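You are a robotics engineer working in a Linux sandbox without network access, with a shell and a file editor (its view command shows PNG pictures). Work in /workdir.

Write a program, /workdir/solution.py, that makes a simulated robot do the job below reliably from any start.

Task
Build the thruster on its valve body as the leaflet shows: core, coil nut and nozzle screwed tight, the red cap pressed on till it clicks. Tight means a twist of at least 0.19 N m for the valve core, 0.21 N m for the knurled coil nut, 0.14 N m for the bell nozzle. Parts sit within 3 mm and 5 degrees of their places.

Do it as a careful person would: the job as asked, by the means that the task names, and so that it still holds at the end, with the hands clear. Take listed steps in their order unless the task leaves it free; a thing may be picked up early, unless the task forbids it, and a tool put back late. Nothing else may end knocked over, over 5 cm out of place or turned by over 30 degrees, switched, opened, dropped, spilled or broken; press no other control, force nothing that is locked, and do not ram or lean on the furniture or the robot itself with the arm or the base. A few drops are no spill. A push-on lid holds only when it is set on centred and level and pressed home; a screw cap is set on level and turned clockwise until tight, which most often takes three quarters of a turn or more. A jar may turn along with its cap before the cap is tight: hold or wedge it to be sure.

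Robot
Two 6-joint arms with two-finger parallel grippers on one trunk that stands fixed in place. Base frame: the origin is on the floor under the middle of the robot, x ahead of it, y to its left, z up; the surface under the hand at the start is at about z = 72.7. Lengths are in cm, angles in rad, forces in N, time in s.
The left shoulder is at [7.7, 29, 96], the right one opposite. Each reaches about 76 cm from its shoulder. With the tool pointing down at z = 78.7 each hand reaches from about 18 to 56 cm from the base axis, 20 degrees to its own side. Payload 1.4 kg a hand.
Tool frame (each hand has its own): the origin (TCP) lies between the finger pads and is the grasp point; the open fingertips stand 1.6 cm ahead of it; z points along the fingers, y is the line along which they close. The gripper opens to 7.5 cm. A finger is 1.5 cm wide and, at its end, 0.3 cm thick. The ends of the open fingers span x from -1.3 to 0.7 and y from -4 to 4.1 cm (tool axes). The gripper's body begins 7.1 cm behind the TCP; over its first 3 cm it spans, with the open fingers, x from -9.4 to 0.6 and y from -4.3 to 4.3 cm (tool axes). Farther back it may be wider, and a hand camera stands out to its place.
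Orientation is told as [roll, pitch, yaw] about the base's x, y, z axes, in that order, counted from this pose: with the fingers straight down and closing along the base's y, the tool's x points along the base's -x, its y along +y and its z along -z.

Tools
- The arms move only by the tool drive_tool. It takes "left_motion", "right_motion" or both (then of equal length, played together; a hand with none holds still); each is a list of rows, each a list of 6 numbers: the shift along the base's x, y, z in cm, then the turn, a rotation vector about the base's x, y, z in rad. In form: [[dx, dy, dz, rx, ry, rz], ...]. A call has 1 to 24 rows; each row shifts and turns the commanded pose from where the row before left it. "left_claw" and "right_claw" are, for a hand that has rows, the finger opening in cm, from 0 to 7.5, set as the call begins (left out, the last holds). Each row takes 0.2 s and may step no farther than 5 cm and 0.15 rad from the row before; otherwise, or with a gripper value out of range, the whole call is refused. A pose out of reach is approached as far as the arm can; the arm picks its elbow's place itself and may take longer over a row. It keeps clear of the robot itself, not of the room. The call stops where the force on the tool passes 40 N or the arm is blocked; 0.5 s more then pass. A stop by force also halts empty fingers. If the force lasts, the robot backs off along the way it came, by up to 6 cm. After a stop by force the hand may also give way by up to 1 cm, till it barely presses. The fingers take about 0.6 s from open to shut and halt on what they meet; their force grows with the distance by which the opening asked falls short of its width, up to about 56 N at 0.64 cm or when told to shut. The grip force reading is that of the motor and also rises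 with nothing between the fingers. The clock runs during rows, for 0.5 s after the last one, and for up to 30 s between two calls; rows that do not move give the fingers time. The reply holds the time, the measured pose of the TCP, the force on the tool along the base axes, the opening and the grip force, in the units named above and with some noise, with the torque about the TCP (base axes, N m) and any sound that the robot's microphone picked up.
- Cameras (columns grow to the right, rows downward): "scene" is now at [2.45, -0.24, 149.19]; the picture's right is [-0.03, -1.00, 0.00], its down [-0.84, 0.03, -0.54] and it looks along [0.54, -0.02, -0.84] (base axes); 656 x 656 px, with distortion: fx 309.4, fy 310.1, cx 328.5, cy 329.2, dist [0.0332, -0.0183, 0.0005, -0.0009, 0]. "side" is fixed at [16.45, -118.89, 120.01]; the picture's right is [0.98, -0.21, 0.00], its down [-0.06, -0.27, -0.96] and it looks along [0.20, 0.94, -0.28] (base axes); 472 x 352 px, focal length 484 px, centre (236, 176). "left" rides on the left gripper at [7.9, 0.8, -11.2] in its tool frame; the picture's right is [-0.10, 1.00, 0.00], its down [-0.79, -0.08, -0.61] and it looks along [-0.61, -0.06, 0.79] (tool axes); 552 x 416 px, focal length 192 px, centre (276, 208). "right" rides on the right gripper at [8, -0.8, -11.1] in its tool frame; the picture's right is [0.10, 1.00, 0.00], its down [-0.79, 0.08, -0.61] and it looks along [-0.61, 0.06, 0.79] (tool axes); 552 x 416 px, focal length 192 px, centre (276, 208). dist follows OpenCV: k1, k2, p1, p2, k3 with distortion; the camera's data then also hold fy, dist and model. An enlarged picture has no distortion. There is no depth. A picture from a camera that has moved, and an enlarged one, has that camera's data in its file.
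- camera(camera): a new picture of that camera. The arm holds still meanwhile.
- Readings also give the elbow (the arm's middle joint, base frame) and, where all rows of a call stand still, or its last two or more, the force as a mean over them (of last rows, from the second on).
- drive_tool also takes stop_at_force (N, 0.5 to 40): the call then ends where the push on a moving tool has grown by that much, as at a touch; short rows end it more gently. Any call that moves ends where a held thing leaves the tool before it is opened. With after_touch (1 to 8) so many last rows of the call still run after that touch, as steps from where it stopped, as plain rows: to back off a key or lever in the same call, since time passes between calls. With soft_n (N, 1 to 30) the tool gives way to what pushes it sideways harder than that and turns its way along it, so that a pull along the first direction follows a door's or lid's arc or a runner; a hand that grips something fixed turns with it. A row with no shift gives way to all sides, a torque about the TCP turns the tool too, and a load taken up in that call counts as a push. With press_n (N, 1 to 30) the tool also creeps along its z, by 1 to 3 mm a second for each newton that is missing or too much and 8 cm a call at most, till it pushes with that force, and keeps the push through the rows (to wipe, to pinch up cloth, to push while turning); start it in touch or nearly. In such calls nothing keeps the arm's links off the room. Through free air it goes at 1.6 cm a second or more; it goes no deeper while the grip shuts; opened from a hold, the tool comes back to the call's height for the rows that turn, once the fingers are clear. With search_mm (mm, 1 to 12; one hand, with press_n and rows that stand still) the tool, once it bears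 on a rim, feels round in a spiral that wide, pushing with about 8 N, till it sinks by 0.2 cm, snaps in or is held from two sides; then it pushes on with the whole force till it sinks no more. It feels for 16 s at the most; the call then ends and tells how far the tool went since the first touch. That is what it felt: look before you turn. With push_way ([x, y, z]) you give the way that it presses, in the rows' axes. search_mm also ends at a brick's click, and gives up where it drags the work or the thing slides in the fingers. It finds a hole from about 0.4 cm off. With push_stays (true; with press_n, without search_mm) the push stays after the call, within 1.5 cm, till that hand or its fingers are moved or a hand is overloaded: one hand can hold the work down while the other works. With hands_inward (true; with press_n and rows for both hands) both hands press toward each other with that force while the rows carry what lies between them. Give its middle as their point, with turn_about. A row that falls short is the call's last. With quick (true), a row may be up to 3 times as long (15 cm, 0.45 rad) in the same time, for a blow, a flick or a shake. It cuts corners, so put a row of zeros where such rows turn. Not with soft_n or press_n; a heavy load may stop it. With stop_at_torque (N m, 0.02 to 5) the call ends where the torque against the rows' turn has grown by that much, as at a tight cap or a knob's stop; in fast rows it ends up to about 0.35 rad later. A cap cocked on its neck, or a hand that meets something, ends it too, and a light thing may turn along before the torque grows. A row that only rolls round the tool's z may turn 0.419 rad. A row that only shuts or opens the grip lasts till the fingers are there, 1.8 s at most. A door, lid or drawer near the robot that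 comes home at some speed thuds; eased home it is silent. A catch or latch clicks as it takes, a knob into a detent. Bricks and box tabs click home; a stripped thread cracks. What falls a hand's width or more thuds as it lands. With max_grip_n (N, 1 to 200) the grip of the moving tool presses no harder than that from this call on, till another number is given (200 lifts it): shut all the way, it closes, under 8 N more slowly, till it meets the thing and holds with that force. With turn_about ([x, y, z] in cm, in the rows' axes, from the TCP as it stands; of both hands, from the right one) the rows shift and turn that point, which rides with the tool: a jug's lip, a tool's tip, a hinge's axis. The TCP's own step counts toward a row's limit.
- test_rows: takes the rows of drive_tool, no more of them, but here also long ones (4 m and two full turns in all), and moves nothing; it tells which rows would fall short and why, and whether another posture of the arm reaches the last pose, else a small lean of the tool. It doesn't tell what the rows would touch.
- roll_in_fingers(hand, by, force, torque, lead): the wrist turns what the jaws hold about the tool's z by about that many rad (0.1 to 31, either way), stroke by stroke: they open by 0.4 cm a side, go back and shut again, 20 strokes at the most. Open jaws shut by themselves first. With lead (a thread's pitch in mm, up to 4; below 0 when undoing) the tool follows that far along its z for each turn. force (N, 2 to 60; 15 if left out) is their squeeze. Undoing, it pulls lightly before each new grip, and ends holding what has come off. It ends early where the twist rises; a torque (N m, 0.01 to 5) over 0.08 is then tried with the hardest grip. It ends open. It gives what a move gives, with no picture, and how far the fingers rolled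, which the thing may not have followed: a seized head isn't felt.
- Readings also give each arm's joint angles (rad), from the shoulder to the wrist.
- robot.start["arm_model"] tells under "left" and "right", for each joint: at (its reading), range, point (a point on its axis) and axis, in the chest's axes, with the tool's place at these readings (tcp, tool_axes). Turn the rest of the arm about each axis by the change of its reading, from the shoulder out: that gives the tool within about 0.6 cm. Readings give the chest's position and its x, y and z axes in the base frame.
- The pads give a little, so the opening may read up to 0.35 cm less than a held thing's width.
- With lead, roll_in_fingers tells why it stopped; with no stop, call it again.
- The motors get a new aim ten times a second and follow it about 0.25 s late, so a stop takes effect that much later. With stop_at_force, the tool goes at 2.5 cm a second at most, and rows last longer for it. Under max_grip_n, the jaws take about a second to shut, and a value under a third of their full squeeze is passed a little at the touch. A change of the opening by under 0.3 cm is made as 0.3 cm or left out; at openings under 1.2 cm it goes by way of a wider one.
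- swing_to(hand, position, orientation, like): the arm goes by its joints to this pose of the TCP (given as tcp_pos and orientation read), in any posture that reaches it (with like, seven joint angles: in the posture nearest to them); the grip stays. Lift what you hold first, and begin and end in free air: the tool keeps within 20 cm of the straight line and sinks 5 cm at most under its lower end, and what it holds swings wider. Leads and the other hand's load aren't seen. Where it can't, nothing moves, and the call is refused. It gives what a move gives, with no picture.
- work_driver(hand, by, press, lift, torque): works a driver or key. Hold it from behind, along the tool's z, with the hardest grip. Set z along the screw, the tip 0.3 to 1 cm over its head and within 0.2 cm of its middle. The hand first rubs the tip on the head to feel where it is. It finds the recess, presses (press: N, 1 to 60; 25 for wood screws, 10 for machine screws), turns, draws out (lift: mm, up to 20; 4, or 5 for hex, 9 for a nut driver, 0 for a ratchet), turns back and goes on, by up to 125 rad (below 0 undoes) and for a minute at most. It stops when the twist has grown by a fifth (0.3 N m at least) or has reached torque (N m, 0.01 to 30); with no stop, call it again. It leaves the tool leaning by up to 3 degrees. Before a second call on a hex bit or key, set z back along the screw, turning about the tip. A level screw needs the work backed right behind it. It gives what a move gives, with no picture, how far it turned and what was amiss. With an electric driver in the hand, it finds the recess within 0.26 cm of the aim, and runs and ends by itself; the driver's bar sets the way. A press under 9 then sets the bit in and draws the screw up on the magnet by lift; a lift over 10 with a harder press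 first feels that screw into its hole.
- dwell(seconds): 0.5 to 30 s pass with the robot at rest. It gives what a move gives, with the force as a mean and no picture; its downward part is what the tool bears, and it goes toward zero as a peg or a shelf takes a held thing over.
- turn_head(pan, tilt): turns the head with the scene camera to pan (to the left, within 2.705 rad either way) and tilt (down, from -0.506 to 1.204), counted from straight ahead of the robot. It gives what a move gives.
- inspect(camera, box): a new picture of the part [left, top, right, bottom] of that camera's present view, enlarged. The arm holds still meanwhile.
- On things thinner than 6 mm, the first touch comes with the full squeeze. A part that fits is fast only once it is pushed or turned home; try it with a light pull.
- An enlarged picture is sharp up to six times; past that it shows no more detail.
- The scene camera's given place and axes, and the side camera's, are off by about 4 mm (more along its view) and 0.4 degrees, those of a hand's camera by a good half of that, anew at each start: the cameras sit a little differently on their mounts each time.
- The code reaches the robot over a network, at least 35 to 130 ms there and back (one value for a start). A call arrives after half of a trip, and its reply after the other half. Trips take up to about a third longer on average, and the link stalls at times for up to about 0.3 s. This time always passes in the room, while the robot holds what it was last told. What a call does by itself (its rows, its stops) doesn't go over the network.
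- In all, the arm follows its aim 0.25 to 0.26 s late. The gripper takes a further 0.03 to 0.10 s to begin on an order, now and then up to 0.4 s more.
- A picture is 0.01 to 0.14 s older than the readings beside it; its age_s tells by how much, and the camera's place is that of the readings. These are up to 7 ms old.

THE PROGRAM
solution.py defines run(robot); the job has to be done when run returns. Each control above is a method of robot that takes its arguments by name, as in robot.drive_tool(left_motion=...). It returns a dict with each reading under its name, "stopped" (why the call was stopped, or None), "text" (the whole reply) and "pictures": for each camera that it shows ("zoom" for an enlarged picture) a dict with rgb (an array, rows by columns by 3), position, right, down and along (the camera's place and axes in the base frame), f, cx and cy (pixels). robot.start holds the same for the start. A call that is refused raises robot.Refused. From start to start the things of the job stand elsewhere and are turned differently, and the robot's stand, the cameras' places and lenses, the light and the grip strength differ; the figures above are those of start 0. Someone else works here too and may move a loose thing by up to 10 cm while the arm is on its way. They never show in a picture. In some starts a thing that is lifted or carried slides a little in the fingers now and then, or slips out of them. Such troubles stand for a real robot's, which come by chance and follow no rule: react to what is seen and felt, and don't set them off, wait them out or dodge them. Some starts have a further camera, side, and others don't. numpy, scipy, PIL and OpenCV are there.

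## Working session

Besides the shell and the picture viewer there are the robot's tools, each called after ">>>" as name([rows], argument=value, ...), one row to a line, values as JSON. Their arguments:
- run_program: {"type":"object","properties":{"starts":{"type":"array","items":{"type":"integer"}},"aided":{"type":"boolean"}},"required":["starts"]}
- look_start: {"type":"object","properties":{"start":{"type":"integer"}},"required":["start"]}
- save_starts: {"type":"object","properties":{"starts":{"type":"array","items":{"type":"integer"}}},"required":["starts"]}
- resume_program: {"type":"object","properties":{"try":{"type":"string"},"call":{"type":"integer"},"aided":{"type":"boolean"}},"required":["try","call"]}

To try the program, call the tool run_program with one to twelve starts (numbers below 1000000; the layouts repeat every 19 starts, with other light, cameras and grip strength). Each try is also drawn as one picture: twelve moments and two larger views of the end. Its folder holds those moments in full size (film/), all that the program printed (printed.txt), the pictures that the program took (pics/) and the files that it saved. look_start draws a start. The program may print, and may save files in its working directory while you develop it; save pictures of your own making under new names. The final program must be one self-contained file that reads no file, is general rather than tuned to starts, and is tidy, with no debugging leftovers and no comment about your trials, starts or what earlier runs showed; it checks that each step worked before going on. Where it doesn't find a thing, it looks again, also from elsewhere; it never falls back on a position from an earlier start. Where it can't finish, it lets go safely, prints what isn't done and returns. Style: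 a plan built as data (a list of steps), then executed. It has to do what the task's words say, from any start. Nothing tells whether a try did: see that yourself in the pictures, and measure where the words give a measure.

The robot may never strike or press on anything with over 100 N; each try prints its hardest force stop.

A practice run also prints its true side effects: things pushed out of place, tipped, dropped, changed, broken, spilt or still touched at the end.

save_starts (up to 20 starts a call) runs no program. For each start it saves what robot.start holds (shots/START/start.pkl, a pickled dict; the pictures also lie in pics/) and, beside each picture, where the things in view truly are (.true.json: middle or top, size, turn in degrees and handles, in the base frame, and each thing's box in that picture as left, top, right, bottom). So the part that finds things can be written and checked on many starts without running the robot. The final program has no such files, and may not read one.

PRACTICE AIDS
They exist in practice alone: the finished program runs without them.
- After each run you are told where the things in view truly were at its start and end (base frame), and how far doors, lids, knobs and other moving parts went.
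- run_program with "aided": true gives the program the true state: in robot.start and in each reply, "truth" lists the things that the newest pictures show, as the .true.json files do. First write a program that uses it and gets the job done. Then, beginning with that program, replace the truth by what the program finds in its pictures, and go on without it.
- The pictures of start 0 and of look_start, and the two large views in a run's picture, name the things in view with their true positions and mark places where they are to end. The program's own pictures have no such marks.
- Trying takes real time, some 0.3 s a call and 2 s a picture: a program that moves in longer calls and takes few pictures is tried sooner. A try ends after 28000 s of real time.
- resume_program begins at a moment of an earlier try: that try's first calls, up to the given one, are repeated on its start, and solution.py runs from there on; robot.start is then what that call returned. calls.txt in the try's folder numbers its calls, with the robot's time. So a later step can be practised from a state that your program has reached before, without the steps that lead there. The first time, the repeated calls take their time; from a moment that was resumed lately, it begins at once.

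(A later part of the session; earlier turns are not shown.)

```bash
cd /workdir && wc -l src/p* && cat mk.sh && cat e14.py && cat devtools.py && ls runs | tail -5
```

```text
  136 src/p1_geometry.py
  311 src/p2_vision.py
  241 src/p3_arm.py
  258 src/p4_bench.py
  198 src/p5_planner.py
  590 src/p6_work.py
   36 src/p7_plan.py
 1770 total
#!/bin/sh
cd /workdir; cat src/p* > lib.py; cat lib.py devtools.py $1 > solution.py; python -c "import ast;ast.parse(open('solution.py').read())"
RESUME=None
REVERSE=False
DEV['quiet']=True
def run(robot):
    robot=Spy(robot)
    if RESUME: w,=load(robot,*RESUME)
    else: w=Worker(robot);DEV['arms']=w.arms
    DEV['ctx']=lambda:dict(part=w.part and w.part.name,mounted={p.name:h for p,h in w.bench.mounted.items()},body=w.bench.body,truth=dict(robot.truth),stack=w.stack,held=w.held,height=w.height)
    def saving(f):
        def g(self,*a,**k): save(self);return f(self,*a,**k)
        return g
    Worker.set_on=saving(Worker.set_on)
    if REVERSE:
        def screw2(self,torque):
            Worker.screw(self,torque)
            arm=self.arm;start=arm.tool_at(arm.goal);out=[]
            for a in range(2,31,2):
                path=arm.joints_for([turned(start,a*DEG*Z,self.stack[:3,3])]*2);arm.follow(path,pushing_down(1.0));out.append(arm.torque)
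            note('REVERSE',out,truth=(self,self.part))
            Worker.screw(self,torque)
        PLAN[:]=[replace(s,fasten=partial(screw2,**s.fasten.keywords)) if s.part.thread else s for s in PLAN]
    steps=[s for s in PLAN if s.part not in w.bench.mounted]
    try:
        if not RESUME: w.get_ready()
        while steps:
            save(w);w.carry_out(steps[0]);note('DONE',steps[0].part.name,truth=(w,steps.pop(0).part))
    except (Trouble,robot.Refused) as t: print('Stopped:',t)
    w.withdraw()
    for s in steps: print('Not done:',s.words)
import pickle
np.set_printoptions(suppress=True,precision=2,linewidth=220)
DEV={'n':0,'robot':None}
LOG=[]
def log(t):
    with open('log.txt','a') as o: o.write(t+'\n')
_print=print
def print(*a):
    t=' '.join(map(str,a));log(t)
    if not DEV.get('quiet') or t.startswith(('Trouble','Stopped','Not done','SUM')): _print(t[:160])
def note(*a,show=None,truth=None,mute=False):
    out=[]
    if truth and 'truth' in DEV['robot'].start and DEV.get('truth',True) and not mute:
        truth[0].arm.look(apply(truth[0].bench.body,truth[0].bench.top*Z),7);a=a+('T',tru(truth[1]))
    for v in a:
        if isinstance(v,(float,np.floating)): out.append('%.2f'%v)
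        elif isinstance(v,(np.ndarray,list)): out.append('['+' '.join('%.2f'%x for x in np.ravel(v))+']')
        elif v is not None: out.append(str(v))
    r=DEV['robot']
    tag=''
    if show:
        pic,shape,where=show;DEV['n']+=1;tag=' <%02d>'%DEV['n']
        im=pic.rgb.copy();_,px,_=pic.outline(shape,inverse(pic.pose)@where)
        for u,v in px: cv2.circle(im,(int((u-.5)*16),int((v-.5)*16)),10,(255,0,255),-1,cv2.LINE_AA,4)
        cv2.imwrite('s%02d.jpg'%DEV['n'],im[...,::-1],[1,92])
        pickle.dump(dict(what=a[0],png=cv2.imencode('.png',pic.rgb)[1],f=pic.focal,c=pic.centre,pose=pic.pose,where=where,tools=[(x.side,x.tool,x.gap) for x in DEV.get('arms',[])],ctx=DEV['ctx']() if 'ctx' in DEV else None),open('s%02d.pkl'%DEV['n'],'wb'))
    (log if mute else print)('%s%d@%.0f '%('  ' if mute else '',r.calls,r.time)+' '.join(out)+tag)
class Spy:
    def __init__(s,robot): s.r=robot;s.start=robot.start;s.Refused=robot.Refused;s.calls=0;s.time=0;s.truth={};s.pics=0;s.keep(robot.start);DEV['robot']=s
    def keep(s,r):
        s.time=r.get('time_s',s.time)
        for t in r.get('truth') or []: s.truth[t['name']]=t
    def __getattr__(s,n):
        f=getattr(s.r,n)
        def g(**k):
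            r=f(**k);s.calls+=1;s.keep(r)
            if r.get('pictures'): s.pics=s.calls
            if n=='drive_tool':
                with open('drives.pkl','ab') as o: pickle.dump((s.calls,k,{a:b for a,b in r.items() if a not in('pictures','text','truth')},[(x.side,x.load) for x in DEV.get('arms',[])]),o)
            if r.get('heard'): print('   SOUND',s.calls,r['heard'])
            if r.get('stopped') and 'stop_at_torque' not in k: print('   STOP',s.calls,r['stopped'])
            return r
        return g
TN={'filter':'sintered gas filter','valve core':'valve core','coil':'solenoid coil','shield':'coil shield','coil nut':'knurled coil nut','nozzle':'bell nozzle','cap':'nozzle dust cap'}
def tru(part):
    t=DEV['robot'].truth.get(TN[part.name]);return '' if t is None else '%s y%s t%s'%(t['centre'],t['yaw'],t['tilt'])
def _flat(o):
    if isinstance(o,Spy): return('robot',)
    if isinstance(o,Part): return('part',o.name)
    if isinstance(o,Match): return('val',None)
    if type(o).__name__ in('Worker','Bench','Arm','Camera','Picture'): return('obj',type(o).__name__,id(o),{k:_flat(v) for k,v in o.__dict__.items() if k not in('edge_maps','soft')})
    if isinstance(o,dict): return('dict',[(_flat(k),_flat(v)) for k,v in o.items()])
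    if isinstance(o,list): return('list',[_flat(v) for v in o])
    return('val',o)
def _un(t,robot,memo):
    if t[0]=='robot': return robot
    if t[0]=='part': return [p for p in PARTS if p.name==t[1]][0]
    if t[0]=='obj':
        if t[2] not in memo:
            o=memo[t[2]]=object.__new__(globals()[t[1]]);o.__dict__.update({k:_un(v,robot,memo) for k,v in t[3].items()})
        return memo[t[2]]
    if t[0]=='dict': return {_un(k,robot,memo):_un(v,robot,memo) for k,v in t[1]}
    if t[0]=='list': return [_un(v,robot,memo) for v in t[1]]
    return t[1]
def save(w,*extra):
    n=DEV['robot'].calls;pickle.dump((_flat(w),extra),open('state%d.pkl'%n,'wb'));print('STATE',n)
def load(robot,run,n):
    t,extra=pickle.load(open('/workdir/runs/%s/state%d.pkl'%(run,n),'rb'));robot.calls=n;w=_un(t,robot,{});DEV['arms']=w.arms
    return (w,*extra)
042_start2
042_start3
042_start5
042_start7
042_start8
```

```bash
cd /workdir && ./mk.sh e14.py && cat src/p1_geometry.py src/p2_vision.py
```

```text
"""Builds the cold gas thruster on its valve body, step by step as the leaflet shows.

Lengths are in cm, angles in rad. A pose is a 4 x 4 matrix. A part's own frame has its
origin in the middle of its foot and z along its axis, pointing up once it is mounted.
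"""
import itertools
from contextlib import suppress
from dataclasses import dataclass, replace
from functools import partial
from typing import Callable

import cv2
import numpy as np
from scipy.linalg import block_diag
from scipy.optimize import least_squares
from scipy.spatial.transform import Rotation

DEG = np.pi / 180
X, Y, Z = np.eye(3)


class Trouble(Exception):
    """A step did not work out."""


# ------------------------------------------------------------------ geometry

def rot(vector):
    return cv2.Rodrigues(np.asarray(vector, float))[0]


def rotvec(matrix):
    return Rotation.from_matrix(matrix).as_rotvec()


def unit(vector):
    return vector / np.linalg.norm(vector, axis=-1, keepdims=True)


def pose(axes=np.eye(3), place=(0, 0, 0)):
    result = np.eye(4)
    result[:3, :3], result[:3, 3] = axes, place
    return result


def inverse(a):
    return pose(a[:3, :3].T, -a[:3, :3].T @ a[:3, 3])


def apply(a, points):
    return np.asarray(points, float) @ a[:3, :3].T + a[:3, 3]


def shifted(a, by):
    return pose(a[:3, :3], a[:3, 3] + by)


def raised(a, height):
    """A pose shifted along its own z."""
    return a @ pose(place=height * Z)


def turned(a, vector, about):
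    turn = rot(vector)
    return pose(turn @ a[:3, :3], about + turn @ (a[:3, 3] - about))


def between(a, b, share):
    turn = rotvec(b[:3, :3] @ a[:3, :3].T)
    return pose(rot(share * turn) @ a[:3, :3], a[:3, 3] + share * (b[:3, 3] - a[:3, 3]))


def turn_onto(a, b):
    """The shortest rotation vector that takes direction a to direction b."""
    axis = np.cross(a, b)
    size = np.linalg.norm(axis)
    return axis / max(size, 1e-12) * np.arctan2(size, a @ b)


def heading(vector):
    return np.arctan2(vector[1], vector[0])


# ------------------------------------------------------------------ kinematics

FINGERS_DOWN = np.diag([-1.0, 1.0, -1.0])
SHOULDER_OUT, UPPER_ARM, FOREARM, FOREARM_KINK, WRIST_LINK = 2.0, 26.4, 25.224, 0.2402, 7.4
WRIST_TO_TCP = np.array([4.4, 0.0, 16.63])
JOINT_LOW = np.array([-2.5, -1.536, 0.6, -1.536, -1.536, -2.059])
JOINT_HIGH = np.array([2.5, 2.059, 3.054, 1.536, 1.536, 2.059])


def attitude(azimuth, lean):
    """Tool axes with the fingers closing level and leaning from straight down to an azimuth."""
    return rot(azimuth * Z) @ rot(-lean * Y) @ FINGERS_DOWN


def forward(joints):
    """The tool's pose, counted from the arm's first axis at the shoulder's height."""
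    swing, shoulder, elbow, pitch, sway, roll = joints
    fore, hand = shoulder + elbow - FOREARM_KINK, shoulder + elbow + pitch - np.pi
    out = SHOULDER_OUT + UPPER_ARM * np.sin(shoulder) + FOREARM * np.sin(fore) - WRIST_LINK * np.sin(hand)
    up = UPPER_ARM * np.cos(shoulder) + FOREARM * np.cos(fore) - WRIST_LINK * np.cos(hand)
    axes = rot(swing * Z) @ rot(hand * Y) @ rot(sway * X) @ rot(roll * Z) @ FINGERS_DOWN
    return pose(axes, np.array([out * np.cos(swing), out * np.sin(swing), up]) + axes @ WRIST_TO_TCP)


def backward(poses):
    """Joint angles for one pose or an array of poses; too far away, the elbow is straight."""
    axes = poses[..., :3, :3]
    wrist = poses[..., :3, 3] - axes @ WRIST_TO_TCP
    swing = np.arctan2(wrist[..., 1], wrist[..., 0])
    cos, sin = np.cos(swing)[..., None], np.sin(swing)[..., None]
    m = axes @ FINGERS_DOWN
    radial, sideways = cos * m[..., 0, :] + sin * m[..., 1, :], cos * m[..., 1, :] - sin * m[..., 0, :]
    hand = np.arctan2(radial[..., 2], m[..., 2, 2])
    sway = -np.arcsin(np.clip(sideways[..., 2], -1, 1))
    roll = np.arctan2(sideways[..., 0], sideways[..., 1])
    out = np.hypot(wrist[..., 0], wrist[..., 1]) + WRIST_LINK * np.sin(hand) - SHOULDER_OUT
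    up = wrist[..., 2] + WRIST_LINK * np.cos(hand)
    bend = np.arccos(np.clip((out ** 2 + up ** 2 - UPPER_ARM ** 2 - FOREARM ** 2) / (2 * UPPER_ARM * FOREARM), -1, 1))
    shoulder = np.arctan2(out, up) - np.arctan2(FOREARM * np.sin(bend), UPPER_ARM + FOREARM * np.cos(bend))
    elbow = bend + FOREARM_KINK
    return np.stack([swing, shoulder, elbow, hand + np.pi - shoulder - elbow, sway, roll], -1)


def twist(a, b):
    """Shift and turn that take pose a to pose b."""
    return np.r_[b[:3, 3] - a[:3, 3], rotvec(b[:3, :3] @ a[:3, :3].T)]


def jacobian(joints):
    here = forward(joints)
    return np.array([twist(here, forward(joints + step)) for step in 1e-4 * np.eye(6)]).T / 1e-4


# ------------------------------------------------------------------ shapes

SIGHT_STEPS = np.r_[np.arange(0.06, 1.0, 0.08), np.arange(1.0, 4.0, 0.15), np.arange(4.0, 14.0, 0.35)]


def sight_lines(points, eye):
    return points[:, None] + SIGHT_STEPS[:, None] * unit(eye - points)[:, None]


class Shape:
    """A thing as a camera sees it: turned solids and blocks, and the rings and lines on them.

    A turned solid is (x, y, outside, inside), each side a list of (radius, z) from the foot up.
    A ring is (x, y, radius, z), a line two points, a block its lowest and its highest corner.
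    """

    def __init__(self, solids=(), rings=(), blocks=(), lines=()):
        self.solids = [(x, y, np.array(outside, float), np.array(inside, float).reshape(-1, 2))
                       for x, y, outside, inside in solids]
        self.rings = np.array(rings, float).reshape(-1, 4)
        self.blocks = np.array(blocks, float).reshape(-1, 2, 3)
        self.lines = np.array(lines, float).reshape(-1, 2, 3)
        self.flanks = [(x, y, *a, *b) for x, y, outside, _ in self.solids
                       for a, b in zip(outside, outside[1:]) if b[1] - a[1] > 0.55]

    def carrying(self, other, height):
        solids = [(x, y, outside + (0, height), inside + (0, height)) for x, y, outside, inside in other.solids]
        return Shape(self.solids + solids, np.vstack([self.rings, other.rings + (0, 0, 0, height)]),
                     self.blocks, self.lines)

    def contains(self, points, slack=0.03):
        hit = np.zeros(points.shape[:-1], bool)
        for x, y, outside, inside in self.solids:
            near = (points[..., 2] > outside[0, 1] + slack) & (points[..., 2] < outside[-1, 1] - slack)
            chosen = points[near]
            radius, z = np.hypot(chosen[:, 0] - x, chosen[:, 1] - y), chosen[:, 2]
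            solid = radius < np.interp(z, outside[:, 1], outside[:, 0]) - slack
            if len(inside):
                solid &= radius > np.interp(z, inside[:, 1], inside[:, 0], -1, -1) + slack
            hit[near] |= solid
        for low, high in self.blocks:
            hit |= ((points > low + slack) & (points < high - slack)).all(-1)
        return hit

    def hull(self):
        """Points round each ring."""
        angle = np.linspace(0, 2 * np.pi, 12, endpoint=False)
        return np.vstack([np.c_[x + radius * np.cos(angle), y + radius * np.sin(angle), np.full(12, z)]
                          for x, y, radius, z in self.rings])

    def edges(self, eye):
        """Points on the edges that can be seen from the eye, and the edges' directions there."""
        points, directions, lines = [], [], list(self.lines)
        for x, y, radius, z in self.rings:
            count = int(10 + 14 * radius)
            angle = heading(eye - (x, y, 0)) + (np.arange(count) + 0.5) * 2 * np.pi / count
            cos, sin = np.cos(angle), np.sin(angle)
            points.append(np.c_[x + radius * cos, y + radius * sin, np.full(count, z)])
            directions.append(np.c_[-sin, cos, np.zeros(count)])
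        for x, y, r1, z1, r2, z2 in self.flanks:
            grazing = (r1 + (r2 - r1) / (z2 - z1) * (eye[2] - z1)) / np.hypot(eye[0] - x, eye[1] - y)
            for side in (-1, 1) if abs(grazing) < 0.95 else ():
                angle = heading(eye - (x, y, 0)) + side * np.arccos(grazing)
                lines.append(np.array([(x + r * np.cos(angle), y + r * np.sin(angle), z)
                                       for r, z in ((r1, z1), (r2, z2))]))
        for a, b in lines:
            count = int(min(3 + 3 * np.linalg.norm(b - a), 14))
            points.append(a + (np.arange(1, count + 1) / (count + 1))[:, None] * (b - a))
            directions.append(np.tile(unit(b - a), (count, 1)))
        points, directions = np.vstack(points), np.vstack(directions)
        seen = ~self.contains(sight_lines(points, eye)).any(1)
        return points[seen], directions[seen]


def turned_shape(outside, inside, rings):
    return Shape([(0, 0, outside, inside)], [(0, 0, radius, z) for radius, z in rings])


def valve_body():
    def rim(x, y, z):
        corners = [(-x, -y, z), (x, -y, z), (x, y, z), (-x, y, z)]
        return list(zip(corners, corners[1:] + corners[:1]))

    boss = (0, 0, [(1.41, 3.2), (1.41, 4.45), (1.345, 4.55)], [(1.05, 3.3), (1.05, 4.47), (1.11, 4.55)])
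    return Shape(solids=[boss] + [(x, y, [(0.39, 0.9), (0.39, 1.4)], []) for x, y in SCREWS],
                 rings=[(0, 0, 1.345, 4.55), (0, 0, 1.11, 4.55)]
                 + [(x, y, radius, 1.4) for x, y in SCREWS for radius in (0.195, 0.385)],
                 blocks=[((-4.42, -5.92, 0), (4.42, 5.92, 0.96)), ((-2.14, -2.14, 0), (2.14, 2.14, 3.26))],
                 lines=rim(4.42, 5.92, 0.96) + rim(2.14, 2.14, 3.26)
                 + [((x, y, 1.0), (x, y, 3.2)) for x, y in itertools.product((-2.14, 2.14), repeat=2)])


def finger_outline(gap):
    pad = [(0.45, 0, 1.57), (-0.53, 0, 1.57), (-0.78, 0, 1.34), (-1.75, 0, 0.25), (-2.84, 0, -1.46)]
    back = [(0.55, 0.08, 1.5), (0.55, 0.18, 1.58), (0.55, 0.28, 1.51), (0.55, 0.49, 0.29), (0.55, 0.76, -1.22)]
    chains = [(np.array(chain) + gap / 2 * Y) * (1, side, 1) for chain in (pad, back) for side in (-1, 1)]
    return Shape(lines=[line for chain in chains for line in zip(chain, chain[1:])])


SCREWS = list(itertools.product((-3.6, 3.6), (-5.1, 5.1)))
BODY, PLATE_TOP, BOSS_TOP = valve_body(), 0.96, 4.55
LEAFLET_CORNERS = np.array([(0, -21, 0.2), (0, 21, 0.2), (15.2, 21, 26.4), (15.2, -21, 26.4)])
LEAFLET = Shape(lines=[(a + (b - a) * share, a + (b - a) * (share + 0.5)) for share in (0, 0.5)
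                       for a, b in zip(LEAFLET_CORNERS, np.roll(LEAFLET_CORNERS, 1, 0))])
FILTER_SHAPE = turned_shape(
    outside=[(0.88, 0), (1.0, 0.12), (1.0, 2.48), (0.88, 2.6)],
    inside=[],
    rings=[(0.88, 0), (1.0, 0.12), (1.0, 2.48), (0.88, 2.6)])
CORE_SHAPE = turned_shape(
    outside=[(2.0, 0), (2.1, 0.1), (2.14, 0.35), (2.14, 2.47), (2.1, 2.48), (2.1, 3.2), (2.0, 3.3), (0.8, 3.301),
             (0.8, 6.2), (0.58, 6.35), (0.58, 7.83), (0.38, 7.98), (0.38, 9.0), (0.3, 9.1)],
    inside=[(1.6, 0), (1.47, 0.15), (1.47, 2.6)],
    rings=[(2.0, 0), (1.47, 0.15), (2.14, 0.35), (2.14, 2.47), (2.1, 2.7), (2.1, 3.2), (0.8, 6.2), (0.58, 7.83),
           (0.3, 9.1)])
COIL_SHAPE = turned_shape(
    outside=[(1.95, 0), (2.0, 0.05), (2.0, 2.75), (1.95, 2.8)],
    inside=[(0.99, 0), (0.85, 0.15), (0.85, 2.65), (0.99, 2.8)],
    rings=[(2.0, 0.05), (0.99, 0), (1.95, 2.8), (0.99, 2.8), (0.85, 2.65)])
SHIELD_SHAPE = turned_shape(
    outside=[(2.4, 0), (2.4, 1.85), (2.36, 1.9)],
    inside=[(2.14, 0), (2.14, 1.5), (0.86, 1.501), (0.86, 1.9)],
    rings=[(2.4, 0), (2.14, 0), (2.4, 1.53), (2.4, 1.63), (2.36, 1.9), (0.88, 1.9)])
NUT_SHAPE = turned_shape(
    outside=[(0.94, 0), (0.97, 0.05), (0.97, 0.295), (1.45, 0.296), (1.55, 0.395), (1.55, 1.225), (1.455, 1.38)],
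    inside=[(0.73, 0), (0.635, 0.1), (0.635, 1.33), (0.685, 1.38)],
    rings=[(0.94, 0), (0.73, 0), (0.97, 0.295), (1.49, 0.315), (1.455, 1.38), (0.685, 1.38), (0.635, 1.33)])
NOZZLE_SHAPE = turned_shape(
    outside=[(1.15, 0), (1.23, 0.08), (1.23, 1.36), (0.53, 1.93), (1.35, 3.5), (1.86, 4.6), (1.9, 4.61), (1.9, 5.42),
             (1.82, 5.5)],
    inside=[(0.3, 2.2), (1.68, 5.5)],
    rings=[(1.23, 0.08), (0.45, 0), (1.23, 1.36), (1.9, 4.6), (1.9, 5.42), (1.68, 5.5)])
CAP_SHAPE = turned_shape(
    outside=[(2.22, 0), (2.265, 0.05), (2.265, 1.48), (2.15, 1.6)],
    inside=[(2.08, 0), (1.92, 0.16), (1.92, 1.16)],
    rings=[(2.265, 0.05), (2.08, 0), (1.92, 0.16), (1.92, 1.16), (2.265, 0.97), (2.265, 1.48), (2.15, 1.6)])


# ------------------------------------------------------------------ pictures

EDGE_BINS = 8


@dataclass
class Match:
    """Where a shape stands, and how much of its outline the picture bears out."""
    pose: np.ndarray
    quality: float


@dataclass
class Leeway:
    """How far a shape may be off a guess: within a plane and across it, tilted against it and turned in it."""
    normal: np.ndarray
    sideways: float
    across: float
    tilt: float
    turn: float

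    def firmness(self):
        along = np.outer(self.normal, self.normal)
        flat = np.eye(3) - along
        return block_diag(flat / self.sideways ** 2 + along / self.across ** 2,
                          flat / self.tilt ** 2 + along / self.turn ** 2)


class Picture:
    def __init__(self, shot, where=None):
        self.rgb, self.focal = np.asarray(shot["rgb"], np.uint8), shot["f"]
        self.centre = np.array([shot["cx"], shot["cy"]], float)
        self.size = np.array(self.rgb.shape[1::-1])
        axes = np.array([shot["right"], shot["down"], shot["along"]]).T
        self.pose = pose(Rotation.from_matrix(axes).as_matrix(), shot["position"]) if where is None else where
        self.soft = cv2.GaussianBlur(self.rgb.astype(np.float32), (0, 0), 0.8)
        self.grain = 1.5 + 1.5 * np.median(np.linalg.norm(np.diff(self.soft[::4], axis=1), axis=2))
        self.edge_maps = {}

    def pixels(self, points):
        return points[..., :2] / np.maximum(points[..., 2:], 0.1) * self.focal + self.centre

    def rays(self, pixels):
        return np.concatenate([(pixels - self.centre) / self.focal, np.ones_like(pixels[..., :1])], -1)

    def outline(self, shape, where, cover=None):
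        """A shape's visible edge points in the camera's frame, their pixels and their normals."""
        points, directions = shape.edges(inverse(where)[:3, 3])
        points, directions = apply(where, points), directions @ where[:3, :3].T
        pixels = self.pixels(points)
        along = unit(self.pixels(points + 1e-3 * directions) - pixels + 1e-12)
        keep = ((pixels > 2) & (pixels < self.size - 2)).all(1)
        if cover:
            keep &= ~cover(sight_lines(points, np.zeros(3))).any(1)
        return points[keep], pixels[keep], along[keep, ::-1] * (-1, 1)

    def nearest_edges(self, pixels, normals, spread):
        """For each pixel: the way along its normal to the likeliest edge, and how clear that is."""
        steps = np.arange(-int(2.5 * spread + 2), int(2.5 * spread + 2) + 0.1, 0.5)
        strips = []
        for aside in (-1.5, 0.0, 1.5):
            at = pixels[:, None] + steps[:, None] * normals[:, None] + aside * (normals[:, ::-1] * (1, -1))[:, None]
            at = (at - 0.5).astype(np.float32)
            strips.append(cv2.remap(self.soft, at[..., 0], at[..., 1], cv2.INTER_LINEAR, None, cv2.BORDER_REPLICATE))
        mean = sum(strips) / 3
        across = np.linalg.norm(mean[:, 2:] - mean[:, :-2], axis=2)
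        along = np.linalg.norm(strips[2] - strips[0], axis=2)[:, 2:-2] / 3
        before, peak, after = across[:, :-2], across[:, 1:-1], across[:, 2:]
        crest = (peak > before) & (peak >= after)
        offset = steps[2:-2] + crest * 0.25 * (before - after) / np.minimum(before - 2 * peak + after, -1e-6)
        clear = crest * peak ** 2 / (peak ** 2 + 4 * along ** 2 + self.grain ** 2)
        best = np.arange(len(pixels)), (clear * peak ** 0.3 * np.exp(-0.5 * (offset / spread) ** 2)).argmax(1)
        return offset[best], clear[best]

    def edge_map(self, shrink):
        """How clearly an edge of each direction runs near each pixel of the shrunk picture."""
        if shrink not in self.edge_maps:
            small = cv2.resize(self.soft, None, fx=1 / shrink, fy=1 / shrink, interpolation=cv2.INTER_AREA)
            du, dv = (cv2.Sobel(small, cv2.CV_32F, *order) / 8 for order in ((1, 0), (0, 1)))
            uu, uv, vv = (du * du).sum(2), (du * dv).sum(2), (dv * dv).sum(2)
            energy = uu + vv
            clear = energy / (energy + 2 * self.grain ** 2 + 0.5 * cv2.blur(energy, (7, 7)))
            maps = []
            for angle in np.arange(EDGE_BINS) * np.pi / EDGE_BINS:
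                cos, sin = float(np.cos(angle)), float(np.sin(angle))
                share = (cos * cos * uu + 2 * cos * sin * uv + sin * sin * vv) / (energy + 1e-6)
                maps.append(cv2.GaussianBlur(cv2.dilate(clear * share ** 4, np.ones((3, 3))), (0, 0), 0.7))
            self.edge_maps[shrink] = np.pad(maps, ((0, 0), (0, 200 // shrink), (0, 200 // shrink)))
        return self.edge_maps[shrink]

    def slide(self, shape, where, leeway, cover=None):
        """Slides the outline within the leeway's plane to where it meets the most edges."""
        points, pixels, normals = self.outline(shape, where, cover)
        if len(points) < 20:
            return Match(where, 0.0)
        shrink = int(np.clip(pixels.std(0).max() / 14, 1, 4))
        maps = self.edge_map(shrink)
        count = int(leeway.sideways * self.focal / points[:, 2].mean() / shrink / 1.3) + 1
        steps = np.linspace(-leeway.sideways, leeway.sideways, 2 * count + 1)
        shifts = np.dstack(np.meshgrid(steps, steps)).reshape(-1, 2) @ np.linalg.svd(leeway.normal[None])[2][1:]
        moves = np.round((self.pixels(points.mean(0) + shifts) - self.pixels(points.mean(0))) / shrink).astype(int)
        bins = np.round(np.arctan2(normals[:, 1], normals[:, 0]) * EDGE_BINS / np.pi).astype(int) % EDGE_BINS
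        cells = np.ravel_multi_index((bins, *(pixels[:, ::-1] / shrink).astype(int).T), maps.shape, "clip")
        score = maps.take(cells + (moves @ (1, maps.shape[2]))[:, None], mode="clip").mean(1)
        return Match(shifted(where, shifts[score.argmax()]), float(score.max()))

    def fit(self, shape, where, leeway, cover=None, spreads=(4, 3, 3, 2, 1.5, 1, 1, 1)):
        """Draws the outline onto the picture's edges, in all six ways that the leeway allows."""
        start, firmness = where, leeway.firmness()
        for spread in spreads:
            points, pixels, normals = self.outline(shape, where, cover)
            if len(points) < 20:
                return Match(where, 0.0)
            offset, clear = self.nearest_edges(pixels, normals, spread)
            middle = points.mean(0)
            slope = np.c_[normals, -(normals * (pixels - self.centre)).sum(1) / self.focal] * self.focal / points[:, 2:]
            slopes = np.c_[slope, np.cross(points - middle, slope)]
            home = np.r_[apply(start @ inverse(where), middle) - middle, rotvec(start[:3, :3] @ where[:3, :3].T)]
            step = np.zeros(6)
            for _ in range(4):
                weight = clear / (1 + ((slopes @ step - offset) / (0.6 * spread)) ** 2) / (1.5 * spread) ** 2
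                step = np.linalg.solve(slopes.T @ (weight[:, None] * slopes) + firmness,
                                       slopes.T @ (weight * offset) + firmness @ home)
            where = shifted(turned(where, step[3:], middle), step[:3])
        return Match(where, float(np.mean(clear * np.exp(-0.5 * (slopes @ step - offset) ** 2))))

    def locate(self, shape, guesses, leeway, cover=None, tries=3):
        """The best match near any of the guesses. Poses, leeway and cover are in the base frame."""
        back = inverse(self.pose)
        leeway = replace(leeway, normal=back[:3, :3] @ leeway.normal)
        hides = cover and (lambda points: cover(apply(self.pose, points)))
        slid = sorted((self.slide(shape, back @ guess, leeway, hides) for guess in guesses), key=lambda m: -m.quality)
        best = max((self.fit(shape, match.pose, leeway, hides) for match in slid[:tries]), key=lambda m: m.quality)
        return Match(self.pose @ best.pose, best.quality)

    def refine(self, shape, match, leeway, cover=None):
        """Tries the match nearer and farther too: only its size tells how far away a thing is."""
        sight = unit(match.pose[:3, 3] - self.pose[:3, 3])
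        guesses = [shifted(match.pose, depth * sight) for depth in (-0.6, -0.3, 0, 0.3, 0.6)]
        return self.locate(shape, guesses, replace(leeway, normal=sight, sideways=0.12, across=0.4), cover, len(guesses))

    def region(self, points):
        """The pixels within the hull of points in the base frame."""
        mask = np.zeros(self.rgb.shape[:2], np.uint8)
        corners = np.clip(self.pixels(apply(inverse(self.pose), points)), -3000, 3000).astype(np.int32)
        return cv2.fillConvexPoly(mask, cv2.convexHull(corners), 1).astype(bool)

    def at_height(self, pixels, height):
        rays = self.rays(np.asarray(pixels, float)) @ self.pose[:3, :3].T
        return self.pose[:3, 3] + rays * (height - self.pose[2, 3]) / rays[..., 2:]


class Camera:
    """Takes enlarged pictures of chosen places."""

    def __init__(self, robot, name):
        self.robot, self.name, self.whole = robot, name, Picture(robot.start["pictures"][name])

    def turn(self, pan, tilt):
        self.robot.turn_head(pan=pan, tilt=tilt)
        self.whole = Picture(self.robot.camera(camera=self.name)["pictures"][self.name])

    def picture(self, points, rim, where=None):
        """A picture of the points and of rim cm round them. A camera that moves is told where it is."""
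        view = self.whole
        seen = apply(inverse(view.pose if where is None else where), points).reshape(-1, 3)
        depth = np.maximum(seen[:, 2:], 3.0)
        low, high = ((seen[:, :2] - rim) / depth).min(0), ((seen[:, :2] + rim) / depth).max(0)
        size = view.size * np.clip(((high - low) * view.focal / view.size).max(), 1 / 6, 1)
        corner = np.clip((low + high) / 2 * view.focal + view.centre - size / 2, 0, view.size - size)
        reply = self.robot.inspect(camera=self.name, box=np.round(np.r_[corner, corner + size]).astype(int).tolist())
        return Picture(reply["pictures"]["zoom"], where)
```

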